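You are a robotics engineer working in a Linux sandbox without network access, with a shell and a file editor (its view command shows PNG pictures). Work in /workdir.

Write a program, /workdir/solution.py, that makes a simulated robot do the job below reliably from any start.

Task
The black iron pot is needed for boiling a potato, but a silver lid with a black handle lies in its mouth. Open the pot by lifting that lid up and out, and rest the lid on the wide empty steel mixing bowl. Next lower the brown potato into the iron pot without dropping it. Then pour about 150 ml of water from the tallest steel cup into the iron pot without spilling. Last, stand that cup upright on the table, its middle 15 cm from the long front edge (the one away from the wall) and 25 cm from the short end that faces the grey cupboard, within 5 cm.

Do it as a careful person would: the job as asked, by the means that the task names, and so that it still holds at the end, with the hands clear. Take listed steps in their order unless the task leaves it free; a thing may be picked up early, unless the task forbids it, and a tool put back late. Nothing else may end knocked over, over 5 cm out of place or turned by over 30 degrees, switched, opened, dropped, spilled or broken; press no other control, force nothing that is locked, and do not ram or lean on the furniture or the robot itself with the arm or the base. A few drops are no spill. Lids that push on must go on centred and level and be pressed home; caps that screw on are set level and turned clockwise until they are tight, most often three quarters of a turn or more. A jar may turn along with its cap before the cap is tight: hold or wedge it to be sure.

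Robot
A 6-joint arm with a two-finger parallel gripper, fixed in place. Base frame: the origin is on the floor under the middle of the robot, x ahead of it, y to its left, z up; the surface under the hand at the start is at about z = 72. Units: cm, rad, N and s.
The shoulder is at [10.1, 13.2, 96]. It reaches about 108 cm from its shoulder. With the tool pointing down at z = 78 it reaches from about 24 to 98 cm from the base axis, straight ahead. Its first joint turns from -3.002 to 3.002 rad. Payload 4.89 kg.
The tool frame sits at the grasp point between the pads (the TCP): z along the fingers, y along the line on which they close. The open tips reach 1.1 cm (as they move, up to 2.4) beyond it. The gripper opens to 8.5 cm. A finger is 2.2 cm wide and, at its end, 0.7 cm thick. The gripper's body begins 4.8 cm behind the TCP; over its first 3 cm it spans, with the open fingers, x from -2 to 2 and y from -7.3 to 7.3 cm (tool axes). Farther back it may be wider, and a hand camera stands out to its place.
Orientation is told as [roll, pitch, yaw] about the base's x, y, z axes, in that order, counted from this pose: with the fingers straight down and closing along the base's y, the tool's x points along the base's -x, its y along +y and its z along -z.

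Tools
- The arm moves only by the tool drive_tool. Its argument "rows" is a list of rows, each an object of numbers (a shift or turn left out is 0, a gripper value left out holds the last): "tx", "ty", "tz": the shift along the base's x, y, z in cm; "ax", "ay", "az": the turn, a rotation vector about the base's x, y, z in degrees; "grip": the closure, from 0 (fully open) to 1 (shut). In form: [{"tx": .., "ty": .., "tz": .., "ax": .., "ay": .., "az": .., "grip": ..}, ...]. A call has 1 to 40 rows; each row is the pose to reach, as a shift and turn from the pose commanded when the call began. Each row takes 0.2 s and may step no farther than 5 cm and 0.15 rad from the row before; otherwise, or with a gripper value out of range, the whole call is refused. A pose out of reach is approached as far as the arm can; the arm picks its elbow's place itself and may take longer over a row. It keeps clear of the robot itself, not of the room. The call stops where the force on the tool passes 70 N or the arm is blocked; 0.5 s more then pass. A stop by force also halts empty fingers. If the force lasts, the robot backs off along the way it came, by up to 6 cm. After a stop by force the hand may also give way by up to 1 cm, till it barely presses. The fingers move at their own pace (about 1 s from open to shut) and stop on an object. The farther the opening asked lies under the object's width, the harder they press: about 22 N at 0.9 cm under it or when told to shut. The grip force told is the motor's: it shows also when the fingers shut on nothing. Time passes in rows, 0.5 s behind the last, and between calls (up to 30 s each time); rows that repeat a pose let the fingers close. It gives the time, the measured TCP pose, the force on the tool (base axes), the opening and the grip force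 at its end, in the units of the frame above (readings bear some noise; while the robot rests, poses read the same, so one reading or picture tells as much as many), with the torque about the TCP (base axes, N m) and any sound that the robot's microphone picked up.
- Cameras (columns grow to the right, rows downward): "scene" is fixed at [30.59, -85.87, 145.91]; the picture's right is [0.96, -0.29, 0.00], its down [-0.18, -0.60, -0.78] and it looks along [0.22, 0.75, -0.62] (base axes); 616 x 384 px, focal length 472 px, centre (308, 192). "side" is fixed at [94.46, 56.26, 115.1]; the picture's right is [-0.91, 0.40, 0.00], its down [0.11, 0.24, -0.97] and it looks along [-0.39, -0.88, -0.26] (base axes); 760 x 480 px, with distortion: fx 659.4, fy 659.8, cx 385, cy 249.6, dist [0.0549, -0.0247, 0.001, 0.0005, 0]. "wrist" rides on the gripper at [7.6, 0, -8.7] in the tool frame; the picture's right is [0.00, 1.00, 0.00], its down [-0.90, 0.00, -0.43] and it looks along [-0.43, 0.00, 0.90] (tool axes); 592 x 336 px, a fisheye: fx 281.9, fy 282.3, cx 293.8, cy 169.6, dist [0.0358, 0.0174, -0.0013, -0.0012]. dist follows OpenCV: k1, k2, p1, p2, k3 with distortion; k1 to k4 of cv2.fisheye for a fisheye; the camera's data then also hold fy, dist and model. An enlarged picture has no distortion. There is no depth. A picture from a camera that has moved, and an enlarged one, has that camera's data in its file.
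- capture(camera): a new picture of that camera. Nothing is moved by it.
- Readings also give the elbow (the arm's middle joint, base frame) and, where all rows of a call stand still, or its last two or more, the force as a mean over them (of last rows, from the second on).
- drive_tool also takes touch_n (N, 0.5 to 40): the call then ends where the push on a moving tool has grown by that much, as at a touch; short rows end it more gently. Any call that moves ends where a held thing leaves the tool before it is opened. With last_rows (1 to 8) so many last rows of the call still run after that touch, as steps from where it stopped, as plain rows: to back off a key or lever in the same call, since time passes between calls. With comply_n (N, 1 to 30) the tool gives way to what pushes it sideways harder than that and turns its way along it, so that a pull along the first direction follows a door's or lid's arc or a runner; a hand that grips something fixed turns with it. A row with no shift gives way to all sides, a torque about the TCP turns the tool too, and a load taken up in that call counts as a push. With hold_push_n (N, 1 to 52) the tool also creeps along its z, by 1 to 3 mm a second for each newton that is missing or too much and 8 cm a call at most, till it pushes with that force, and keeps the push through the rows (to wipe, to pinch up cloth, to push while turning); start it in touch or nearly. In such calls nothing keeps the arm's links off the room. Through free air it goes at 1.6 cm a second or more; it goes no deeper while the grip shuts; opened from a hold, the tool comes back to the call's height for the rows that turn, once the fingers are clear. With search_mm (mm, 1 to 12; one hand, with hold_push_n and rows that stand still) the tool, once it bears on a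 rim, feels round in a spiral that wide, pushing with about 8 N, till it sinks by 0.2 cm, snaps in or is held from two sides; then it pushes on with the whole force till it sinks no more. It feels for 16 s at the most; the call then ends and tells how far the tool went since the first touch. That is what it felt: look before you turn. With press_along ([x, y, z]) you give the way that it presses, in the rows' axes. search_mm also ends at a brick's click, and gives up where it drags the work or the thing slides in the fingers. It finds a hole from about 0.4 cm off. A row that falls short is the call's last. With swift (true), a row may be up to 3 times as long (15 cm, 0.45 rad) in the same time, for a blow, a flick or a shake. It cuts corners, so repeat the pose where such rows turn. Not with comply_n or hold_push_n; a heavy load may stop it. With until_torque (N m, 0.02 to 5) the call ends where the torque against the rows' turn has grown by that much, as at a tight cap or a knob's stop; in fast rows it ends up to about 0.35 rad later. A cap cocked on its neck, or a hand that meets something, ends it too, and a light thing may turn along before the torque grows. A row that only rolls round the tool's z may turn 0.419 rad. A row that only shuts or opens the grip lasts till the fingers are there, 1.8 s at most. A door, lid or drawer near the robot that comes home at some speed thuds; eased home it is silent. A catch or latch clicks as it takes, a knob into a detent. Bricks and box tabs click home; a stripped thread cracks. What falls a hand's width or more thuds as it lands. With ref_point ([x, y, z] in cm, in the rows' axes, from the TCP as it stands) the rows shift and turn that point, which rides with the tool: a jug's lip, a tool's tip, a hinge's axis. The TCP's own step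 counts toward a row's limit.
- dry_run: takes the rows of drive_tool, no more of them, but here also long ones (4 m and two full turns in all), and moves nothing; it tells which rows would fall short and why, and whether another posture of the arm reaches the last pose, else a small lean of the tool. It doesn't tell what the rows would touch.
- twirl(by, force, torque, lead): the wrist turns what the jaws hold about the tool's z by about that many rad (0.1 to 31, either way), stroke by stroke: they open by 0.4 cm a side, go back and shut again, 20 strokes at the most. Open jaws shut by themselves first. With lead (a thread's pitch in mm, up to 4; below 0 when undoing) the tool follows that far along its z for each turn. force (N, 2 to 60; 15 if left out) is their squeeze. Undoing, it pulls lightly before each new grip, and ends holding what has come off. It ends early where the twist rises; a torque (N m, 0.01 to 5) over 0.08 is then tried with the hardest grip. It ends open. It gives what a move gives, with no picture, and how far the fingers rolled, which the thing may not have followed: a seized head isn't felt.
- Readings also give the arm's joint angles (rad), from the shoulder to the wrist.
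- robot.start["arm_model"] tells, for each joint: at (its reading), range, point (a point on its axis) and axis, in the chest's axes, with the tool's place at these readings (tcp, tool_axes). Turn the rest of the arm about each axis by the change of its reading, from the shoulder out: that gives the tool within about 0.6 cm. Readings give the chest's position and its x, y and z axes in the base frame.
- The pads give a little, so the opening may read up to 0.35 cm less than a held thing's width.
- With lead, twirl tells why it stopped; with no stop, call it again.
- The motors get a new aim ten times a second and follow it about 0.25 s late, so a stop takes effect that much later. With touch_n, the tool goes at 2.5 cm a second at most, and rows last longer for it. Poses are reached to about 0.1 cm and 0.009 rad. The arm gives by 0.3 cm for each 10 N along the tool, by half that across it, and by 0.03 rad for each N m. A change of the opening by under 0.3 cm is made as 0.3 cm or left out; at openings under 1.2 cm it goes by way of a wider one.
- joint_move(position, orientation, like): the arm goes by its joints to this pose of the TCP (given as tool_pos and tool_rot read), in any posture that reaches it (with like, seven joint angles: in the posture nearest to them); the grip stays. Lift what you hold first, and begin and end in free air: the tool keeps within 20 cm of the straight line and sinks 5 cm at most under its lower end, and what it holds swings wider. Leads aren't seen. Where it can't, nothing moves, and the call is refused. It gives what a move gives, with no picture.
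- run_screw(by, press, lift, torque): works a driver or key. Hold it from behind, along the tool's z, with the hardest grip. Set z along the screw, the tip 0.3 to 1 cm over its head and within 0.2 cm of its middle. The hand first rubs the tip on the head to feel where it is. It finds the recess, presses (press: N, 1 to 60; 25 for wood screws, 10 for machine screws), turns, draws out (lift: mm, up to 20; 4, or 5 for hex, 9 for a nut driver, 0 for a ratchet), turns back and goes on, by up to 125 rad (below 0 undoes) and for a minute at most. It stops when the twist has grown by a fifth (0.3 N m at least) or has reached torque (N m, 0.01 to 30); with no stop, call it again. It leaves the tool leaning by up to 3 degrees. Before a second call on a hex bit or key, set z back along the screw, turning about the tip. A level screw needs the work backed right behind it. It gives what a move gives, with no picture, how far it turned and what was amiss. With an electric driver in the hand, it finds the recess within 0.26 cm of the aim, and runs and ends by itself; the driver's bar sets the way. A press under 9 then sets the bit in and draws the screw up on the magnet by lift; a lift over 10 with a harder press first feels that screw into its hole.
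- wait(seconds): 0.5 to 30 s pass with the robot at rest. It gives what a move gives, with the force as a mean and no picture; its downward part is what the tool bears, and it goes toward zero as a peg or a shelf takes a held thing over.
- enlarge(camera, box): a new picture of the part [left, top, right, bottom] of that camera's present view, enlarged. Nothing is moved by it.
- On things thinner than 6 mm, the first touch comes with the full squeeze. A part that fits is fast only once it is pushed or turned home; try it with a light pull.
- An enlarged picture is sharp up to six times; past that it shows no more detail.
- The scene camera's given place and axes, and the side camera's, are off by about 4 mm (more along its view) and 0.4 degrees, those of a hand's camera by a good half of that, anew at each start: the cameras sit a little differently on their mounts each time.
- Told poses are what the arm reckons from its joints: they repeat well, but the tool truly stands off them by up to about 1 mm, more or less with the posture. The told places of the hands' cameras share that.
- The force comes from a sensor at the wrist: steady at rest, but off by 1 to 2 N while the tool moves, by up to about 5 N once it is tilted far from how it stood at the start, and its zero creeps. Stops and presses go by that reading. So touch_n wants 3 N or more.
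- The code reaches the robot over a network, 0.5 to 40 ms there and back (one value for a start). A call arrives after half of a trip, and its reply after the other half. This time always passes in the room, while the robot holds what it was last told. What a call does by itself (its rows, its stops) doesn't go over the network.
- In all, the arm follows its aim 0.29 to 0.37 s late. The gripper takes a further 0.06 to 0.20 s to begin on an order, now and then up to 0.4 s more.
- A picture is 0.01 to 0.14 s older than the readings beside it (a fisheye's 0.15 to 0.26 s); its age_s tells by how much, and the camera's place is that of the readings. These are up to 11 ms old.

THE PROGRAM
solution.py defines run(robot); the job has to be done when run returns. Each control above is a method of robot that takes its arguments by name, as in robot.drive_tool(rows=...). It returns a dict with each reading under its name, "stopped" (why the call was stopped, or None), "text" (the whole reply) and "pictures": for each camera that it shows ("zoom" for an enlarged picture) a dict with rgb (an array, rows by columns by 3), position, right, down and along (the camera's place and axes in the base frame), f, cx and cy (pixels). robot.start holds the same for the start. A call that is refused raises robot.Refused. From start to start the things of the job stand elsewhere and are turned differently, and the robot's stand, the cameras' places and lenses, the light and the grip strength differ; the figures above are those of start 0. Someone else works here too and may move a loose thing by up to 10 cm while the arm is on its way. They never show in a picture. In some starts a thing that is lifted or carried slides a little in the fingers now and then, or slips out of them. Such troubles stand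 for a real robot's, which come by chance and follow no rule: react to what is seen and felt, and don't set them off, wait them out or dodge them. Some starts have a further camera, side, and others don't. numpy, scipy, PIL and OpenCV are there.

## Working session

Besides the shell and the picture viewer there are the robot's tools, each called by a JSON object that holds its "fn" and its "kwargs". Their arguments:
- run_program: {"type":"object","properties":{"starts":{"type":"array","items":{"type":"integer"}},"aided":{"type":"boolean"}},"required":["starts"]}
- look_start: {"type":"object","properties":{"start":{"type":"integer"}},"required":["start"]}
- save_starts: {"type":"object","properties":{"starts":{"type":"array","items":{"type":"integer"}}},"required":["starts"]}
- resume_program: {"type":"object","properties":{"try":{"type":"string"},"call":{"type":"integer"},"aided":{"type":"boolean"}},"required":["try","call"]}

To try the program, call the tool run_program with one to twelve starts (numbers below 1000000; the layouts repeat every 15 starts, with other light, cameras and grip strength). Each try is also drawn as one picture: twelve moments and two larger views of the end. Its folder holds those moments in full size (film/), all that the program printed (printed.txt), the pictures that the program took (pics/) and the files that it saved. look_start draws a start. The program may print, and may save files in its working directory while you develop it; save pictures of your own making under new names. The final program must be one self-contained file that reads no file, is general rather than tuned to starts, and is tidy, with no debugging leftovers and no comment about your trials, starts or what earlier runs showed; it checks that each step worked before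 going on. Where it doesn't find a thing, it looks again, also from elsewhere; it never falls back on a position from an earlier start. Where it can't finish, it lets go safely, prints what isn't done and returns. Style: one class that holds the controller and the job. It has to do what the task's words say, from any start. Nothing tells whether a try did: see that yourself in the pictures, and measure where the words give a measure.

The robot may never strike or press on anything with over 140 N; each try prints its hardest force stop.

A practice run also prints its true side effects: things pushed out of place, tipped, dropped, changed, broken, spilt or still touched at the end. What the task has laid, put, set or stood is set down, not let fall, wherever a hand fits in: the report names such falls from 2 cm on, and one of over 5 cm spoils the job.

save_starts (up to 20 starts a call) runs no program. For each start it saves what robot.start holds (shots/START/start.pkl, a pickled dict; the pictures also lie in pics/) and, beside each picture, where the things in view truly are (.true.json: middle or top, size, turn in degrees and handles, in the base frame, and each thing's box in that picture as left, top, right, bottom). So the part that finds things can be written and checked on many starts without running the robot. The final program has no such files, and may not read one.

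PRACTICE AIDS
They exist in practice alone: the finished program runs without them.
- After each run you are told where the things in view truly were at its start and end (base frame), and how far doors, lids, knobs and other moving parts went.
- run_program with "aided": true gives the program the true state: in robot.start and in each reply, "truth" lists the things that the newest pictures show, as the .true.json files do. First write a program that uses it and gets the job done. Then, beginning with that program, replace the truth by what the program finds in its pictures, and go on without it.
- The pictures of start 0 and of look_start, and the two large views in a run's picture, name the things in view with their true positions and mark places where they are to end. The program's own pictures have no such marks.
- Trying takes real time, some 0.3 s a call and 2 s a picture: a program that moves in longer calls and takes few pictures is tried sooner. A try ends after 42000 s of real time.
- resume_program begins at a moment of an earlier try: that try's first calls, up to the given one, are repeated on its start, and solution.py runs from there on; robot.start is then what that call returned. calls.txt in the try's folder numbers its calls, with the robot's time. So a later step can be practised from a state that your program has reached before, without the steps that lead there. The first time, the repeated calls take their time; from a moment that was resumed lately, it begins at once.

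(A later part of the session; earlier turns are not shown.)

{"fn": "run_program", "kwargs": {"starts": [0,1,2,3,4,5,6,7], "aided": true}}

```text
start 0: the program ran to its end; ended at 108 s after 80 calls; force stops 0; side effects: none; picture: runs/007_start0/film.png
truly, at the start (base frame, cm): small cooker lid middle [65.8, -11.1, 80.4], turned -90.0 degrees; steel mixing bowl middle [63.4, -29.7, 75.1], turned -2.0 degrees; potato middle [41.7, -38.3, 74.6], turned 91.0 degrees; black iron pot middle [65.8, -6.5, 76.4], turned -90.0 degrees; steel water cup middle [86.0, -31.0, 77.6], turned -90.0 degrees; cooking table top [58.5, 13.4, 72.0], turned -90.0 degrees; soya chunk middle [61.3, 9.1, 72.9], turned -148.0 degrees; open soya chunk packet middle [63.5, 10.4, 73.4]; soya chunk middle [63.9, 9.6, 72.8], turned 108.0 degrees; soya chunk middle [59.7, 9.9, 72.7], turned -88.0 degrees; soya chunk middle [65.7, 9.8, 72.9], turned 11.0 degrees; soya chunk middle [61.9, 11.8, 72.8], turned -171.0 degrees; soya chunk middle [63.9, 11.7, 72.7], turned 52.0 degrees; blue jar lid middle [64.8, 26.1, 83.8], turned -90.0 degrees; soya chunk middle [68.8, 10.5, 73.0], turned -77.0 degrees; soya chunk middle [67.1, 11.5, 72.8], turned -47.0 degrees
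truly, at the end (base frame, cm): small cooker lid middle [63.3, -35.0, 80.4], turned -90.0 degrees; steel mixing bowl middle [63.4, -29.7, 75.1], turned -2.0 degrees; potato middle [65.8, -6.6, 75.0], turned 89.0 degrees; black iron pot middle [65.8, -6.5, 76.4], turned -90.0 degrees; steel water cup middle [37.3, -35.6, 77.6], turned -134.0 degrees; steel teaspoon middle [62.8, -49.4, 72.2], turned -165.0 degrees; scrubbing brush middle [61.0, -56.0, 73.7], turned -10.0 degrees
truly, parts that move: power key slides from 0 (shut) to 2 (open) mm: -0 at the start, -0 to -0 on the way, -0 at the end; lighter plunger slides from 0 (shut) to 12 (open) mm: -0 at the start, -0 to -0 on the way, -0 at the end; black gas knob turns from 0 (shut) to 160 (open) degrees: 0 at the start, 0 to 0 on the way, 0 at the end; socket switch turns from -10 (shut) to 10 (open) degrees: 10 at the start, 10 to 10 on the way, 10 at the end
3, 1.9] T [-0.06, -0.05, 0.0] op 2.79 22.0 q [-0.721, 0.681, 0.0, 1.496, 1.658, 1.056, 0.712] None
   L4 27.6 lid [65.8, -11.1, 93.2] -90.0 27 tcp [ 65.82 -18.74  96.45] op 2.79
   L5 29.9 lid [65.9, -10.6, 94.9] -90.0 1 tcp [ 65.86 -18.91  94.47] op 2.79
   L6 33.1 lid [46.4, -35.0, 94.1] -90.0 1 tcp [ 46.34 -43.35  93.65] op 2.79
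   L7 35.4 lid [63.0, -34.9, 88.2] -90.0 1 tcp [ 62.87 -43.23  87.87] op 2.79
down t 39.8 [63.26, -43.23, 79.95] [0.002, 1.183, -1.571] F [-0.9, -3.6, 0.0] T [-0.09, -0.04, -0.25] op 2.79 21.2 q [-1.009, 1.536, 0.0, 0.019, 0.435, 1.052, 0.234] stopped in row 7: the force on the tool changed by as much as was asked; the commanded pose now lies on the row's line, as far along as the tool got
   L8 39.8 lid [63.3, -34.9, 80.5] -90.0 0 tcp [ 63.26 -43.23  79.95] op 2.79
closed t 57.1 [41.74, -38.2, 74.63] [0.003, -0.004, -1.553] F [-0.8, 0.6, 0.5] T [-0.1, -0.1, 0.02] op 6.51 21.4 q [-1.079, 0.52, 0.0, 2.107, 2.63, 1.569, 0.475] None
   P4 59.4 potato [41.7, -38.4, 90.0] 90.0 0 tcp [ 41.65 -38.32  90.01] op 6.51
   P5 62.2 potato [65.8, -6.5, 92.0] 90.0 1 tcp [65.82 -6.45 91.97] op 6.51
potato down t 66.6 [65.83, -6.54, 75.02] [-0.004, -0.004, -1.573] F [-0.1, 0.5, 0.8] T [-0.04, -0.04, 0.01] op 6.51 22.6 q [-0.332, 0.627, 0.0, 1.862, 2.489, 1.576, 1.241] stopped in row 10: the force on the tool changed by as much as was asked; the commanded pose now lies on the row's line, as far along as the tool got
   P6 69.9 potato [65.8, -6.6, 75.0] 89.0 0 tcp [ 65.73  -6.5  100.02] op 8.16
at cup t 86.4 [85.38, -30.77, 78.82] [-0.002, 1.134, 2.763] F [-3.2, -1.0, -1.5] T [-0.04, -0.44, 0.29] op 8.52 0.1 q [-0.581, 0.939, 0.0, 1.258, 0.183, -1.386, -0.086] None
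closed t 88.3 [85.36, -30.77, 78.83] [-0.005, 1.136, 2.76] F [-3.3, -1.2, -1.3] T [-0.03, -0.35, 0.32] op 7.56 21.6 q [-0.581, 0.939, 0.0, 1.26, 0.185, -1.386, -0.086] None
   C5 90.8 cup [86.0, -31.0, 90.6] -90.0 1 tcp [ 85.41 -30.79  91.75] op 7.56
   C6 95.5 cup [54.5, -6.6, 91.8] -78.0 0 tcp [53.85 -6.48 93.  ] op 7.56
   C7 100.1 cup [37.3, -35.5, 90.6] -133.0 0 tcp [ 37.03 -34.95  91.89] op 7.56
set t 104.2 [37.07, -35.01, 78.87] [0.007, 1.138, 2.011] F [-3.9, 0.5, -3.7] T [-0.01, -0.22, 0.45] op 7.56 21.8 q [-1.133, 0.374, 0.0, 2.468, 0.838, -1.576, 0.0] stopped in row 8: the force on the tool changed by as much as was asked; the commanded pose now lies on the row's line, as far along as the tool got
   C8 108.3 cup [37.3, -35.6, 77.6] -134.0 0 tcp [ 34.44 -29.39  96.01] op 8.52

start 1: the program ran to its end; ended at 105 s after 80 calls; force stops 0; side effects: none; picture: runs/007_start1/film.png
truly, at the start (base frame, cm): small cooker lid middle [65.8, -11.1, 80.4], turned -90.0 degrees; steel mixing bowl middle [58.5, -33.1, 75.1], turned 166.0 degrees; potato middle [40.7, -13.4, 74.6], turned -167.0 degrees; black iron pot middle [65.8, -6.5, 76.4], turned -90.0 degrees; steel water cup middle [86.0, -31.0, 77.6], turned -90.0 degrees; cooking table top [58.5, 13.4, 72.0], turned -90.0 degrees; blue jar lid middle [64.8, 26.1, 83.8], turned -90.0 degrees; power key middle [74.4, 30.3, 89.8], slid to -0.0 (shut 0.0, open 0.2); open soya chunk packet middle [63.5, 10.4, 73.4]; soya chunk middle [61.3, 9.0, 72.9], turned -148.0 degrees; soya chunk middle [63.9, 9.6, 72.8], turned 108.0 degrees; soya chunk middle [61.9, 11.8, 72.8], turned -171.0 degrees; soya chunk middle [65.7, 9.8, 72.9], turned 11.0 degrees; soya chunk middle [63.9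, 11.7, 72.7], turned 52.0 degrees; soya chunk middle [67.1, 11.5, 72.8], turned -47.0 degrees; plus key middle [75.3, 34.3, 90.0], slid to -0.0 (shut 0.0, open 0.2)
truly, at the end (base frame, cm): small cooker lid middle [58.5, -38.6, 80.4], turned -90.0 degrees; steel mixing bowl middle [58.5, -33.1, 75.1], turned 166.0 degrees; potato middle [65.9, -6.6, 75.0], turned 90.0 degrees; black iron pot middle [65.8, -6.5, 76.4], turned -90.0 degrees; steel water cup middle [37.3, -35.6, 77.6], turned -133.0 degrees; steel teaspoon middle [62.8, -49.4, 72.2], turned -165.0 degrees; scrubbing brush middle [61.0, -56.0, 73.7], turned -10.0 degrees
truly, parts that move: power key slides from 0 (shut) to 2 (open) mm: -0 at the start, -0 to -0 on the way, -0 at the end; plus key slides from 0 (shut) to 2 (open) mm: -0 at the start, -0 to -0 on the way, -0 at the end; lighter plunger slides from 0 (shut) to 12 (open) mm: -0 at the start, -0 to -0 on the way, -0 at the end; socket switch turns from -10 (shut) to 10 (open) degrees: 10 at the start, 10 to 10 on the way, 10 at the end
F [0.8, -0.7, 0.4] T [0.07, 0.07, 0.16] op 2.79 21.8 q [-0.721, 0.682, 0.0, 1.494, 1.66, 1.058, 0.709] None
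   L4 27.6 lid [65.9, -11.1, 93.5] -90.0 25 tcp [ 65.82 -18.81  96.48] op 2.79
   L5 29.9 lid [66.0, -10.6, 95.1] -90.0 1 tcp [ 65.9  -18.78  94.45] op 2.79
   L6 33.5 lid [41.3, -38.6, 94.3] -90.0 1 tcp [ 41.36 -46.8   93.61] op 2.79
   L7 35.8 lid [58.6, -38.4, 88.2] -90.0 0 tcp [ 58.57 -46.64  87.66] op 2.79
down t 39.2 [58.55, -46.84, 79.77] [-0.003, 1.176, -1.571] F [1.6, -0.2, -3.4] T [-0.25, -0.03, 0.3] op 2.79 22.3 q [-1.075, 1.513, 0.0, 0.066, 0.45, 1.119, 0.204] stopped in row 7: the force on the tool changed by as much as was asked; the commanded pose now lies on the row's line, as far along as the tool got
   L8 39.2 lid [58.5, -38.6, 80.5] -90.0 1 tcp [ 58.55 -46.84  79.77] op 2.79
closed t 54.1 [40.66, -13.35, 74.57] [0.0, 0.002, 0.227] F [0.1, 0.5, 0.0] T [-0.06, 0.0, 0.01] op 6.53 22.2 q [-0.737, 0.321, 0.0, 2.529, 2.85, 1.573, -0.963] None
   P4 56.3 potato [40.7, -13.4, 90.1] -167.0 0 tcp [ 40.68 -13.32  90.05] op 6.53
   P5 60.0 potato [65.9, -6.6, 92.1] 90.0 0 tcp [65.88 -6.59 92.  ] op 6.53
potato down t 64.3 [65.82, -6.55, 74.95] [0.0, 0.003, -1.574] F [-0.3, 0.0, 1.5] T [0.03, -0.02, 0.02] op 6.53 21.7 q [-0.335, 0.628, 0.0, 1.864, 2.492, 1.567, 1.241] stopped in row 10: the force on the tool changed by as much as was asked; the commanded pose now lies on the row's line, as far along as the tool got
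   P6 67.5 potato [65.9, -6.6, 75.0] 90.0 0 tcp [ 65.7   -6.41 100.01] op 8.16
at cup t 83.7 [85.43, -30.7, 78.78] [0.012, 1.134, 2.763] F [0.0, 1.8, -1.2] T [-0.12, -0.24, -0.2] op 8.52 0.1 q [-0.574, 0.941, 0.0, 1.257, 0.185, -1.405, -0.084] None
closed t 85.5 [85.46, -30.74, 78.78] [0.012, 1.134, 2.763] F [-0.2, 1.5, -1.6] T [-0.18, -0.34, -0.16] op 7.57 21.5 q [-0.574, 0.941, 0.0, 1.255, 0.183, -1.407, -0.084] None
   C5 88.0 cup [86.0, -31.1, 90.6] -90.0 0 tcp [ 85.44 -30.78  91.8 ] op 7.57
   C6 92.6 cup [54.4, -6.6, 91.8] -77.0 0 tcp [53.74 -6.46 93.01] op 7.57
   C7 97.2 cup [37.3, -35.6, 90.7] -133.0 0 tcp [ 37.05 -35.    91.84] op 7.57
set t 101.4 [37.0, -34.98, 78.83] [0.003, 1.134, 2.009] F [0.0, 2.4, -4.0] T [-0.22, -0.06, -0.12] op 7.57 21.2 q [-1.136, 0.374, 0.0, 2.468, 0.836, -1.571, -0.002] stopped in row 9: the force on the tool changed by as much as was asked; the commanded pose now lies on the row's line, as far along as the tool got
   C8 105.5 cup [37.3, -35.6, 77.6] -133.0 0 tcp [ 34.42 -29.31  95.9 ] op 8.52

start 2: the program crashed; ended at 39 s after 32 calls; force stops 0; side effects: cooker lid is still touched; picture: runs/007_start2/film.png
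truly, at the start (base frame, cm): small cooker lid middle [65.8, -16.1, 80.4], turned -90.0 degrees; steel mixing bowl middle [59.0, -40.2, 75.1], turned 88.0 degrees; potato middle [42.8, -35.1, 74.6], turned -58.0 degrees; black iron pot middle [65.8, -11.5, 76.4], turned -90.0 degrees; steel water cup middle [86.0, -36.0, 77.6], turned -90.0 degrees; cooking table top [58.5, 8.4, 72.0], turned -90.0 degrees
truly, at the end (base frame, cm): small cooker lid middle [47.0, -45.1, 91.5], turned -91.0 degrees; steel mixing bowl middle [59.0, -40.2, 75.1], turned 88.0 degrees; potato middle [42.8, -35.1, 74.6], turned -58.0 degrees; black iron pot middle [65.8, -11.5, 76.4], turned -90.0 degrees; steel water cup middle [86.0, -36.0, 77.6], turned -90.0 degrees; scrubbing brush middle [61.0, -61.0, 73.7], turned -10.0 degrees; steel teaspoon middle [62.8, -54.4, 72.2], turned -165.0 degrees; lighter plunger middle [75.0, -55.8, 72.9], slid to -0.0 (shut 0.0, open 1.2); gas lighter middle [75.0, -43.8, 72.9], turned -90.0 degrees; steel rice cup middle [86.0, -58.0, 74.6], turned -90.0 degrees; small oil cup middle [87.0, -47.0, 75.1], turned -90.0 degrees
truly, parts that move: lighter plunger slides from 0 (shut) to 12 (open) mm: -0 at the start, -0 to -0 on the way, -0 at the end
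closed t 25.5 [65.79, -23.88, 83.41] [0.003, 0.714, -1.564] F [1.5, 2.7, -2.9] T [0.0, 0.11, 0.13] op 2.79 42.9 q [-0.773, 0.738, 0.0, 1.384, 1.576, 1.084, 0.653] None
   L4 28.0 lid [65.8, -16.1, 93.4] -90.0 25 tcp [ 65.81 -23.84  96.48] op 2.79
   L5 30.3 lid [65.9, -15.5, 95.1] -90.0 1 tcp [ 65.85 -23.77  94.37] op 2.79
   L6 35.1 lid [42.0, -45.5, 94.4] -90.0 1 tcp [ 41.97 -53.79  93.69] op 2.79
   L7 36.2 lid [45.6, -45.4, 93.1] -90.0 1 tcp [ 45.51 -53.64  92.44] op 2.79
Traceback (most recent call last):
  File "solution.py", line 158, in run
    try: job(b, A, robot)
         ~~~^^^^^^^^^^^^^
  File "solution.py", line 189, in job
    b.go(tgt() + [0, 0, -0.5], R2, step=0.4, touch_n=4); b.show('down'); b.look('L8')
    ~~~~^^^^^^^^^^^^^^^^^^^^^^^^^^^^^^^^^^^^^^^^^^^^^^^
  File "solution.py", line 37, in go
    return s.follow(s.rows([(p, R)], step, turn), grip, **kw)
           ~~~~~~~~^^^^^^^^^^^^^^^^^^^^^^^^^^^^^^^^^^^^^^^^^^
  File "solution.py", line 47, in follow
    s.take(s.robot.drive_tool(rows=rows, **kw))
           ~~~~~~~~~~~~~~~~~~^^^^^^^^^^^^^^^^^
Refused: row 1 steps farther than a row can; nothing moved

start 3: the program ran to its end; ended at 106 s after 80 calls; force stops 0; side effects: none; picture: runs/007_start3/film.png
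truly, at the start (base frame, cm): small cooker lid middle [65.8, -11.1, 80.4], turned -90.0 degrees; steel mixing bowl middle [54.9, -34.1, 75.1], turned 157.0 degrees; potato middle [35.4, -2.0, 74.6], turned -41.0 degrees; black iron pot middle [65.8, -6.5, 76.4], turned -90.0 degrees; steel water cup middle [86.0, -31.0, 77.6], turned -90.0 degrees; cooking table top [58.5, 13.4, 72.0], turned -90.0 degrees
truly, at the end (base frame, cm): small cooker lid middle [54.9, -39.4, 80.4], turned -90.0 degrees; steel mixing bowl middle [54.9, -34.1, 75.1], turned 157.0 degrees; potato middle [65.8, -6.4, 75.0], turned -90.0 degrees; black iron pot middle [65.8, -6.5, 76.4], turned -90.0 degrees; steel water cup middle [37.2, -35.5, 77.6], turned -134.0 degrees; cooking table top [58.5, 13.4, 72.0], turned -90.0 degrees; steel teaspoon middle [62.8, -49.4, 72.2], turned -165.0 degrees; scrubbing brush middle [61.0, -56.0, 73.7], turned -10.0 degrees
truly, parts that move: socket switch turns from -10 (shut) to 10 (open) degrees: 10 at the start, 10 to 10 on the way, 10 at the end; lighter plunger slides from 0 (shut) to 12 (open) mm: -0 at the start, -0 to -0 on the way, -0 at the end
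F [0.6, -0.2, -2.2] T [0.14, -0.08, -0.06] op 2.81 42.4 q [-0.723, 0.682, 0.0, 1.494, 1.656, 1.056, 0.709] None
   L4 26.5 lid [65.8, -11.1, 93.2] -90.0 26 tcp [ 65.84 -18.78  96.41] op 2.81
   L5 28.7 lid [65.8, -10.5, 95.2] -90.0 1 tcp [ 65.83 -18.85  94.5 ] op 2.81
   L6 32.8 lid [37.8, -39.3, 94.3] -90.0 0 tcp [ 37.86 -47.66  93.63] op 2.81
   L7 35.9 lid [54.9, -39.5, 88.4] -90.0 1 tcp [ 54.87 -47.86  87.71] op 2.81
down t 39.4 [54.88, -47.75, 79.84] [0.011, 1.166, -1.559] F [0.5, 0.3, -5.2] T [0.06, -0.06, 0.02] op 2.81 43.2 q [-1.119, 1.349, 0.0, 0.401, 0.623, 1.159, 0.183] stopped in row 7: the force on the tool changed by as much as was asked; the commanded pose now lies on the row's line, as far along as the tool got
   L8 39.4 lid [54.8, -39.4, 80.5] -90.0 0 tcp [ 54.88 -47.75  79.84] op 2.81
closed t 56.1 [35.44, -2.02, 74.64] [-0.002, -0.003, -0.717] F [-0.1, 0.6, -0.9] T [-0.06, -0.03, 0.01] op 6.56 41.9 q [-0.539, 0.225, 0.0, 2.744, 2.972, 1.573, 0.178] None
   P4 58.3 potato [35.3, -1.9, 90.0] -41.0 0 tcp [35.37 -1.99 90.  ] op 6.56
   P5 60.6 potato [65.8, -6.4, 91.9] -90.0 1 tcp [65.81 -6.51 91.86] op 6.56
potato down t 65.1 [65.78, -6.49, 75.01] [0.002, -0.004, -1.569] F [0.5, 0.9, 1.1] T [-0.07, 0.08, 0.01] op 6.56 41.7 q [-0.332, 0.627, 0.0, 1.868, 2.498, 1.574, 1.237] stopped in row 10: the force on the tool changed by as much as was asked; the commanded pose now lies on the row's line, as far along as the tool got
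   P6 68.3 potato [65.8, -6.4, 75.0] -90.0 0 tcp [ 65.82  -6.49 100.03] op 8.12
at cup t 84.3 [85.4, -30.78, 78.78] [0.002, 1.134, 2.766] F [4.0, 1.6, 3.3] T [0.08, 0.65, -0.47] op 8.53 0.0 q [-0.581, 0.941, 0.0, 1.257, 0.182, -1.388, -0.087] None
closed t 86.3 [85.43, -30.79, 78.78] [0.004, 1.133, 2.766] F [2.5, 2.1, 3.9] T [0.07, 0.65, -0.45] op 7.56 41.7 q [-0.579, 0.942, 0.0, 1.255, 0.18, -1.389, -0.087] None
   C5 88.8 cup [86.0, -31.0, 90.7] -91.0 1 tcp [ 85.42 -30.78  91.81] op 7.56
   C6 93.4 cup [54.4, -6.6, 91.8] -79.0 0 tcp [53.84 -6.5  93.03] op 7.56
   C7 98.0 cup [37.2, -35.5, 90.6] -134.0 0 tcp [ 36.98 -34.96  91.82] op 7.56
set t 102.2 [37.0, -34.94, 78.81] [-0.007, 1.134, 2.004] F [3.5, 0.9, 2.5] T [0.37, 0.47, -0.48] op 7.56 41.9 q [-1.141, 0.372, 0.0, 2.471, 0.836, -1.56, -0.002] stopped in row 9: the force on the tool changed by as much as was asked; the commanded pose now lies on the row's line, as far along as the tool got
   C8 106.2 cup [37.2, -35.5, 77.6] -134.0 0 tcp [ 34.43 -29.34  95.95] op 8.53

start 4: the program ran to its end; ended at 109 s after 80 calls; force stops 0; side effects: none; picture: runs/007_start4/film.png
truly, at the start (base frame, cm): small cooker lid middle [65.8, -11.1, 80.4], turned -90.0 degrees; steel mixing bowl middle [57.3, -31.7, 75.1], turned 177.0 degrees; potato middle [26.4, -26.8, 74.6], turned 77.0 degrees; black iron pot middle [65.8, -6.5, 76.4], turned -90.0 degrees; steel water cup middle [86.0, -31.0, 77.6], turned -90.0 degrees; cooking table top [58.5, 13.4, 72.0], turned -90.0 degrees; steel teaspoon middle [62.8, -49.4, 72.2], turned -165.0 degrees
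truly, at the end (base frame, cm): small cooker lid middle [57.3, -37.1, 80.4], turned -90.0 degrees; steel mixing bowl middle [57.3, -31.7, 75.1], turned 177.0 degrees; potato middle [65.8, -6.5, 75.0], turned 90.0 degrees; black iron pot middle [65.8, -6.5, 76.4], turned -90.0 degrees; steel water cup middle [37.3, -35.6, 77.6], turned -134.0 degrees; cooking table top [58.5, 13.4, 72.0], turned -90.0 degrees; steel teaspoon middle [62.8, -49.4, 72.2], turned -165.0 degrees; scrubbing brush middle [61.0, -56.0, 73.7], turned -10.0 degrees
truly, parts that move: socket switch turns from -10 (shut) to 10 (open) degrees: 10 at the start, 10 to 10 on the way, 10 at the end; lighter plunger slides from 0 (shut) to 12 (open) mm: -0 at the start, -0 to -0 on the way, -0 at the end
 [-0.6, 0.2, 0.8] T [-0.12, -0.02, 0.06] op 2.79 21.8 q [-0.721, 0.688, 0.0, 1.489, 1.651, 1.054, 0.714] None
   L4 26.4 lid [65.8, -11.3, 93.5] -90.0 26 tcp [ 65.76 -18.87  96.52] op 2.79
   L5 28.7 lid [65.9, -10.6, 95.0] -90.0 1 tcp [ 65.93 -18.8   94.41] op 2.79
   L6 32.4 lid [40.2, -37.2, 94.3] -90.0 1 tcp [ 40.21 -45.31  93.65] op 2.79
   L7 35.6 lid [57.3, -37.3, 88.3] -90.0 1 tcp [ 57.32 -45.42  87.71] op 2.79
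down t 39.1 [57.3, -45.29, 79.84] [0.0, 1.169, -1.573] F [-0.5, -1.2, -2.8] T [-0.29, 0.02, -0.04] op 2.79 21.9 q [-1.08, 1.316, 0.0, 0.471, 0.665, 1.121, 0.206] stopped in row 7: the force on the tool changed by as much as was asked; the commanded pose now lies on the row's line, as far along as the tool got
   L8 39.1 lid [57.3, -37.1, 80.5] -90.0 1 tcp [ 57.3  -45.29  79.84] op 2.79
closed t 57.4 [26.38, -26.76, 74.59] [0.003, 0.0, -1.801] F [-0.6, -0.1, 0.8] T [0.02, -0.08, 0.02] op 6.51 21.9 q [-1.332, 0.278, 0.0, 2.628, 2.908, 1.567, 0.469] None
   P4 59.7 potato [26.4, -26.8, 90.0] 78.0 0 tcp [ 26.39 -26.77  89.95] op 6.51
   P5 62.9 potato [65.8, -6.6, 92.1] 91.0 1 tcp [65.83 -6.53 92.07] op 6.51
potato down t 67.3 [65.83, -6.5, 74.98] [-0.002, -0.005, -1.576] F [-0.5, -0.1, 0.7] T [0.1, -0.08, 0.02] op 6.51 21.6 q [-0.33, 0.628, 0.0, 1.862, 2.491, 1.576, 1.244] stopped in row 10: the force on the tool changed by as much as was asked; the commanded pose now lies on the row's line, as far along as the tool got
   P6 70.5 potato [65.8, -6.5, 75.0] 90.0 0 tcp [ 65.75  -6.47 100.04] op 8.17
at cup t 86.7 [85.38, -30.8, 78.86] [0.004, 1.136, 2.765] F [-2.8, -0.5, -5.0] T [-0.14, -0.59, 0.23] op 8.53 0.0 q [-0.581, 0.939, 0.0, 1.26, 0.187, -1.389, -0.087] None
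closed t 88.6 [85.37, -30.79, 78.87] [0.004, 1.138, 2.765] F [-1.9, -0.7, -5.1] T [-0.1, -0.58, 0.23] op 7.56 21.5 q [-0.581, 0.939, 0.0, 1.26, 0.187, -1.389, -0.087] None
   C5 91.1 cup [86.0, -31.0, 90.5] -90.0 0 tcp [ 85.39 -30.8   91.72] op 7.56
   C6 95.8 cup [54.5, -6.6, 91.8] -79.0 0 tcp [53.82 -6.46 93.06] op 7.56
   C7 100.5 cup [37.3, -35.5, 90.6] -133.0 0 tcp [ 36.99 -34.9   91.83] op 7.56
set t 104.7 [37.05, -34.96, 78.88] [0.009, 1.134, 2.011] F [-0.7, 0.8, -4.9] T [-0.2, -0.01, 0.03] op 7.56 21.7 q [-1.131, 0.372, 0.0, 2.466, 0.833, -1.58, 0.0] stopped in row 9: the force on the tool changed by as much as was asked; the commanded pose now lies on the row's line, as far along as the tool got
   C8 109.2 cup [37.3, -35.6, 77.6] -134.0 0 tcp [ 34.38 -29.32  96.04] op 8.48

start 5: the program ran to its end; ended at 110 s after 80 calls; force stops 0; side effects: none; picture: runs/007_start5/film.png
truly, at the start (base frame, cm): small cooker lid middle [65.8, -11.1, 80.4], turned -90.0 degrees; steel mixing bowl middle [51.1, -35.8, 75.1], turned -177.0 degrees; potato middle [28.3, -30.3, 74.6], turned -139.0 degrees; black iron pot middle [65.8, -6.5, 76.4], turned -90.0 degrees; steel water cup middle [86.0, -31.0, 77.6], turned -90.0 degrees; cooking table top [58.5, 13.4, 72.0], turned -90.0 degrees; soya chunk middle [61.3, 9.1, 72.9], turned -148.0 degrees; open soya chunk packet middle [63.5, 10.4, 73.4]; soya chunk middle [63.9, 9.6, 72.8], turned 108.0 degrees; soya chunk middle [61.9, 11.8, 72.8], turned -171.0 degrees; soya chunk middle [65.7, 9.8, 72.9], turned 11.0 degrees; soya chunk middle [63.9, 11.7, 72.7], turned 52.0 degrees; soya chunk middle [67.1, 11.5, 72.8], turned -47.0 degrees; soya chunk middle [68.8, 10.5, 73.0], turned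 -77.0 degrees
truly, at the end (base frame, cm): small cooker lid middle [51.1, -41.1, 80.4], turned -90.0 degrees; steel mixing bowl middle [51.1, -35.8, 75.1], turned -177.0 degrees; potato middle [65.8, -6.5, 75.0], turned 90.0 degrees; black iron pot middle [65.8, -6.5, 76.4], turned -90.0 degrees; steel water cup middle [37.4, -35.6, 77.6], turned -133.0 degrees; steel teaspoon middle [62.8, -49.4, 72.2], turned -165.0 degrees; scrubbing brush middle [61.0, -56.0, 73.7], turned -10.0 degrees
truly, parts that move: socket switch turns from -10 (shut) to 10 (open) degrees: 10 at the start, 10 to 10 on the way, 10 at the end; lighter plunger slides from 0 (shut) to 12 (open) mm: -0 at the start, -0 to -0 on the way, -0 at the end
[-1.2, -1.7, 1.3] T [0.12, -0.15, -0.03] op 2.81 39.8 q [-0.721, 0.684, 0.0, 1.491, 1.655, 1.054, 0.709] None
   L4 27.1 lid [65.9, -11.1, 93.4] -90.0 26 tcp [ 65.85 -18.78  96.44] op 2.81
   L5 29.7 lid [65.8, -10.7, 95.2] -90.0 1 tcp [ 65.83 -18.87  94.49] op 2.81
   L6 34.0 lid [34.1, -41.3, 94.3] -90.0 1 tcp [ 34.02 -49.45  93.66] op 2.81
   L7 36.3 lid [51.2, -41.2, 88.3] -90.0 1 tcp [ 51.14 -49.42  87.64] op 2.81
down t 39.6 [51.1, -49.37, 79.86] [0.002, 1.171, -1.567] F [-1.9, -3.4, 1.2] T [-0.5, -0.16, -0.2] op 2.81 40.4 q [-1.168, 1.316, 0.0, 0.468, 0.644, 1.203, 0.162] stopped in row 7: the force on the tool changed by as much as was asked; the commanded pose now lies on the row's line, as far along as the tool got
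   L8 39.6 lid [51.1, -41.2, 80.5] -90.0 1 tcp [ 51.1  -49.37  79.86] op 2.81
closed t 55.9 [28.27, -30.33, 74.54] [0.002, 0.002, 0.719] F [0.9, -0.4, -0.3] T [0.05, 0.09, 0.02] op 6.51 39.2 q [-1.3, 0.328, 0.0, 2.515, 2.843, 1.573, -2.019] None
   P4 58.1 potato [28.4, -30.3, 90.1] -139.0 0 tcp [ 28.29 -30.25  90.02] op 6.51
   P5 62.8 potato [65.9, -6.5, 92.0] 90.0 0 tcp [65.83 -6.51 91.95] op 6.51
potato down t 67.5 [65.77, -6.53, 75.01] [-0.003, 0.002, -1.574] F [0.3, -0.2, -0.1] T [0.04, 0.0, 0.02] op 6.51 38.7 q [-0.333, 0.627, 0.0, 1.864, 2.487, 1.571, 1.241] stopped in row 11: the force on the tool changed by as much as was asked; the commanded pose now lies on the row's line, as far along as the tool got
   P6 70.8 potato [65.8, -6.5, 75.0] 90.0 0 tcp [ 65.77  -6.43 100.04] op 8.12
at cup t 87.1 [85.35, -30.73, 78.75] [-0.009, 1.137, 2.751] F [-1.2, -0.6, 1.7] T [0.09, 0.25, 0.15] op 8.51 0.0 q [-0.579, 0.939, 0.0, 1.262, 0.188, -1.393, -0.08] None
closed t 89.2 [85.33, -30.73, 78.77] [-0.007, 1.138, 2.751] F [-0.6, -0.7, 1.7] T [0.1, 0.31, 0.15] op 7.57 38.9 q [-0.579, 0.939, 0.0, 1.264, 0.19, -1.393, -0.08] None
   C5 91.7 cup [86.2, -31.0, 90.6] -90.0 0 tcp [ 85.44 -30.79  91.75] op 7.57
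   C6 96.4 cup [54.6, -6.6, 91.9] -78.0 1 tcp [53.86 -6.46 93.02] op 7.57
   C7 101.1 cup [37.4, -35.6, 90.7] -132.0 0 tcp [ 37.01 -34.98  91.86] op 7.57
set t 105.3 [37.08, -34.96, 78.74] [0.005, 1.134, 2.011] F [0.7, 0.7, -1.9] T [0.14, 0.2, -0.09] op 7.57 38.5 q [-1.133, 0.375, 0.0, 2.468, 0.836, -1.574, -0.002] stopped in row 9: the force on the tool changed by as much as was asked; the commanded pose now lies on the row's line, as far along as the tool got
   C8 109.5 cup [37.4, -35.6, 77.6] -133.0 0 tcp [ 34.4  -29.33  95.85] op 8.51

start 6: the program crashed; ended at 96 s after 76 calls; force stops 0; side effects: water cup is still touched; picture: runs/007_start6/film.png
truly, at the start (base frame, cm): small cooker lid middle [60.8, -6.1, 80.4], turned -90.0 degrees; steel mixing bowl middle [49.7, -30.4, 75.1], turned 159.0 degrees; potato middle [28.1, -28.0, 74.6], turned -49.0 degrees; black iron pot middle [60.8, -1.5, 76.4], turned -90.0 degrees; steel water cup middle [81.0, -26.0, 77.6], turned -90.0 degrees; cooking table top [53.5, 18.4, 72.0], turned -90.0 degrees
truly, at the end (base frame, cm): small cooker lid middle [49.6, -35.8, 80.4], turned -90.0 degrees; steel mixing bowl middle [49.7, -30.4, 75.1], turned 159.0 degrees; potato middle [60.8, -1.5, 75.0], turned -91.0 degrees; black iron pot middle [60.8, -1.5, 76.4], turned -90.0 degrees; steel water cup middle [44.1, -10.6, 91.5], turned -96.0 degrees; cooking table top [53.5, 18.4, 72.0], turned -90.0 degrees; soya chunk middle [56.3, 14.0, 72.9], turned -148.0 degrees; soya chunk middle [58.9, 14.6, 72.8], turned 108.0 degrees; open soya chunk packet middle [58.5, 15.4, 73.4]; soya chunk middle [56.9, 16.8, 72.8], turned -171.0 degrees; soya chunk middle [60.7, 14.8, 72.9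], turned 11.0 degrees; soya chunk middle [58.9, 16.7, 72.7], turned 52.0 degrees; soya chunk middle [62.1, 16.5, 72.8], turned -47.0 degrees; soya chunk middle [63.8, 15.5, 73.0], turned -77.0 degrees; bowl of soapy water middle [81.0, -13.0, 74.3], turned -90.0 degrees; steel teaspoon middle [57.8, -44.4, 72.2], turned -165.0 degrees
truly, parts that move: lighter plunger slides from 0 (shut) to 12 (open) mm: -0 at the start, -0 to -0 on the way, -0 at the end; socket switch turns from -10 (shut) to 10 (open) degrees: 10 at the start, 10 to 10 on the way, 10 at the end
e commanded pose now lies on the row's line, as far along as the tool got
   L8 38.2 lid [49.6, -35.8, 80.5] -90.0 0 tcp [ 49.69 -44.01  79.98] op 2.8
closed t 54.1 [28.1, -28.04, 74.62] [-0.004, -0.002, -0.849] F [0.3, -0.2, 0.6] T [-0.02, 0.06, 0.01] op 6.52 34.3 q [-1.286, 0.302, 0.0, 2.571, 2.875, 1.574, -0.438] None
   P4 56.4 potato [28.1, -27.9, 89.9] -50.0 0 tcp [ 28.07 -27.97  89.95] op 6.52
   P5 59.3 potato [60.9, -1.5, 92.0] -91.0 0 tcp [60.88 -1.48 92.  ] op 6.52
potato down t 63.8 [60.8, -1.49, 75.0] [-0.002, 0.004, -1.577] F [0.3, -1.3, 0.2] T [0.14, 0.08, 0.01] op 6.52 34.4 q [-0.276, 0.548, 0.0, 2.026, 2.571, 1.569, 1.302] stopped in row 10: the force on the tool changed by as much as was asked; the commanded pose now lies on the row's line, as far along as the tool got
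   P6 66.9 potato [60.8, -1.5, 75.0] -91.0 0 tcp [ 60.76  -1.48 100.03] op 8.12
at cup t 82.8 [80.43, -25.86, 78.78] [0.01, 1.138, 2.767] F [-2.1, 0.5, -2.4] T [-0.18, -0.33, -0.01] op 8.52 0.0 q [-0.552, 0.82, 0.0, 1.51, 0.321, -1.421, -0.075] None
closed t 84.8 [80.44, -25.84, 78.79] [0.016, 1.14, 2.772] F [-1.2, 0.8, -2.4] T [-0.21, -0.26, -0.05] op 7.56 33.9 q [-0.552, 0.82, 0.0, 1.511, 0.323, -1.421, -0.077] None
   C5 87.2 cup [81.0, -26.0, 90.6] -91.0 1 tcp [ 80.38 -25.76  91.77] op 7.56
   C6 91.9 cup [49.4, -1.6, 91.8] -79.0 0 tcp [48.81 -1.53 93.01] op 7.56
   C7 94.0 cup [44.1, -10.7, 91.5] -96.0 0 tcp [ 43.54 -10.36  92.63] op 7.56
Traceback (most recent call last):
  File "solution.py", line 158, in run
    try: job(b, A, robot)
         ~~~^^^^^^^^^^^^^
  File "solution.py", line 224, in job
    b.go(goal - [0, 0, 1], Rg, step=0.3, touch_n=4); b.show('set')
    ~~~~^^^^^^^^^^^^^^^^^^^^^^^^^^^^^^^^^^^^^^^^^^^
  File "solution.py", line 37, in go
    return s.follow(s.rows([(p, R)], step, turn), grip, **kw)
           ~~~~~~~~^^^^^^^^^^^^^^^^^^^^^^^^^^^^^^^^^^^^^^^^^^
  File "solution.py", line 47, in follow
    s.take(s.robot.drive_tool(rows=rows, **kw))
           ~~~~~~~~~~~~~~~~~~^^^^^^^^^^^^^^^^^
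Refused: row 1 steps farther than a row can; nothing moved

start 7: the program ran to its end; ended at 104 s after 80 calls; force stops 0; side effects: none; picture: runs/007_start7/film.png
truly, at the start (base frame, cm): small cooker lid middle [65.8, -6.1, 80.4], turned -90.0 degrees; steel mixing bowl middle [60.2, -28.6, 75.1], turned -90.0 degrees; potato middle [40.8, -4.9, 74.6], turned 172.0 degrees; black iron pot middle [65.8, -1.5, 76.4], turned -90.0 degrees; steel water cup middle [86.0, -26.0, 77.6], turned -90.0 degrees; cooking table top [58.5, 18.4, 72.0], turned -90.0 degrees; scrubbing brush middle [61.0, -51.0, 73.7], turned -10.0 degrees; steel teaspoon middle [62.8, -44.4, 72.2], turned -165.0 degrees
truly, at the end (base frame, cm): small cooker lid middle [60.2, -34.0, 80.4], turned -90.0 degrees; steel mixing bowl middle [60.2, -28.6, 75.1], turned -91.0 degrees; potato middle [65.8, -1.5, 75.0], turned 90.0 degrees; black iron pot middle [65.8, -1.5, 76.4], turned -90.0 degrees; steel water cup middle [37.3, -30.5, 77.6], turned -133.0 degrees; cooking table top [58.5, 18.4, 72.0], turned -90.0 degrees; steel teaspoon middle [62.8, -44.4, 72.2], turned -165.0 degrees; scrubbing brush middle [61.0, -51.0, 73.7], turned -10.0 degrees; gas lighter middle [75.0, -33.8, 72.9], turned -90.0 degrees
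truly, parts that move: lighter plunger slides from 0 (shut) to 12 (open) mm: -0 at the start, -0 to -0 on the way, -0 at the end; socket switch turns from -10 (shut) to 10 (open) degrees: 10 at the start, 10 to 10 on the way, 10 at the end
9, -1.567] F [-0.8, 1.4, 2.4] T [-0.09, 0.07, 0.0] op 2.81 29.1 q [-0.663, 0.641, 0.0, 1.578, 1.723, 1.026, 0.764] None
   L4 25.7 lid [65.8, -6.2, 93.2] -90.0 26 tcp [ 65.77 -13.78  96.44] op 2.81
   L5 27.9 lid [65.9, -5.6, 95.0] -90.0 0 tcp [ 65.9  -13.91  94.42] op 2.81
   L6 31.6 lid [43.2, -33.9, 94.2] -90.0 0 tcp [ 43.13 -42.17  93.67] op 2.81
   L7 33.9 lid [60.2, -33.9, 88.1] -90.0 0 tcp [ 60.24 -42.21  87.62] op 2.81
down t 37.1 [60.2, -42.22, 79.91] [0.003, 1.174, -1.566] F [-0.4, 1.7, -1.8] T [-0.26, 0.0, 0.1] op 2.81 29.6 q [-1.031, 1.292, 0.0, 0.525, 0.698, 1.079, 0.223] stopped in row 7: the force on the tool changed by as much as was asked; the commanded pose now lies on the row's line, as far along as the tool got
   L8 37.1 lid [60.2, -34.0, 80.5] -90.0 0 tcp [ 60.2  -42.22  79.91] op 2.81
closed t 52.8 [40.81, -4.89, 74.57] [0.0, -0.004, -0.14] F [-0.4, -0.1, 0.2] T [-0.03, -0.05, 0.0] op 6.53 28.3 q [-0.532, 0.297, 0.0, 2.587, 2.885, 1.571, -0.393] None
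   P4 55.0 potato [40.7, -4.9, 90.1] 172.0 1 tcp [40.71 -4.88 90.04] op 6.53
   P5 58.1 potato [65.8, -1.6, 92.0] 90.0 0 tcp [65.84 -1.54 91.96] op 6.53
potato down t 62.4 [65.89, -1.47, 74.96] [-0.007, 0.002, -1.571] F [0.0, 0.1, 0.9] T [0.0, 0.04, 0.01] op 6.53 28.5 q [-0.25, 0.625, 0.0, 1.868, 2.487, 1.571, 1.321] stopped in row 10: the force on the tool changed by as much as was asked; the commanded pose now lies on the row's line, as far along as the tool got
   P6 65.7 potato [65.8, -1.5, 75.0] 90.0 0 tcp [ 65.72  -1.47 100.  ] op 8.13
at cup t 81.7 [85.43, -25.76, 78.79] [0.009, 1.133, 2.766] F [0.4, 0.8, 0.7] T [0.01, 0.09, -0.02] op 8.52 0.1 q [-0.506, 0.908, 0.0, 1.323, 0.218, -1.463, -0.056] None
closed t 83.8 [85.4, -25.77, 78.81] [0.009, 1.133, 2.766] F [-0.5, 1.2, -0.1] T [-0.08, -0.02, -0.07] op 7.57 28.1 q [-0.508, 0.908, 0.0, 1.325, 0.22, -1.459, -0.056] None
   C5 86.2 cup [86.0, -25.9, 90.6] -90.0 0 tcp [ 85.4  -25.76  91.82] op 7.57
   C6 90.9 cup [54.5, -1.6, 91.8] -77.0 0 tcp [53.81 -1.49 92.97] op 7.57
   C7 95.5 cup [37.4, -30.4, 90.6] -132.0 0 tcp [ 37.04 -29.86  91.8 ] op 7.57
set t 99.8 [37.04, -29.95, 78.84] [-0.007, 1.134, 1.997] F [0.6, 0.0, -2.8] T [0.16, 0.01, -0.04] op 7.57 28.6 q [-1.023, 0.342, 0.0, 2.543, 0.873, -1.676, 0.052] stopped in row 9: the force on the tool changed by as much as was asked; the commanded pose now lies on the row's line, as far along as the tool got
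   C8 103.7 cup [37.3, -30.5, 77.6] -133.0 0 tcp [ 34.49 -24.36  84.37] op 8.48
```

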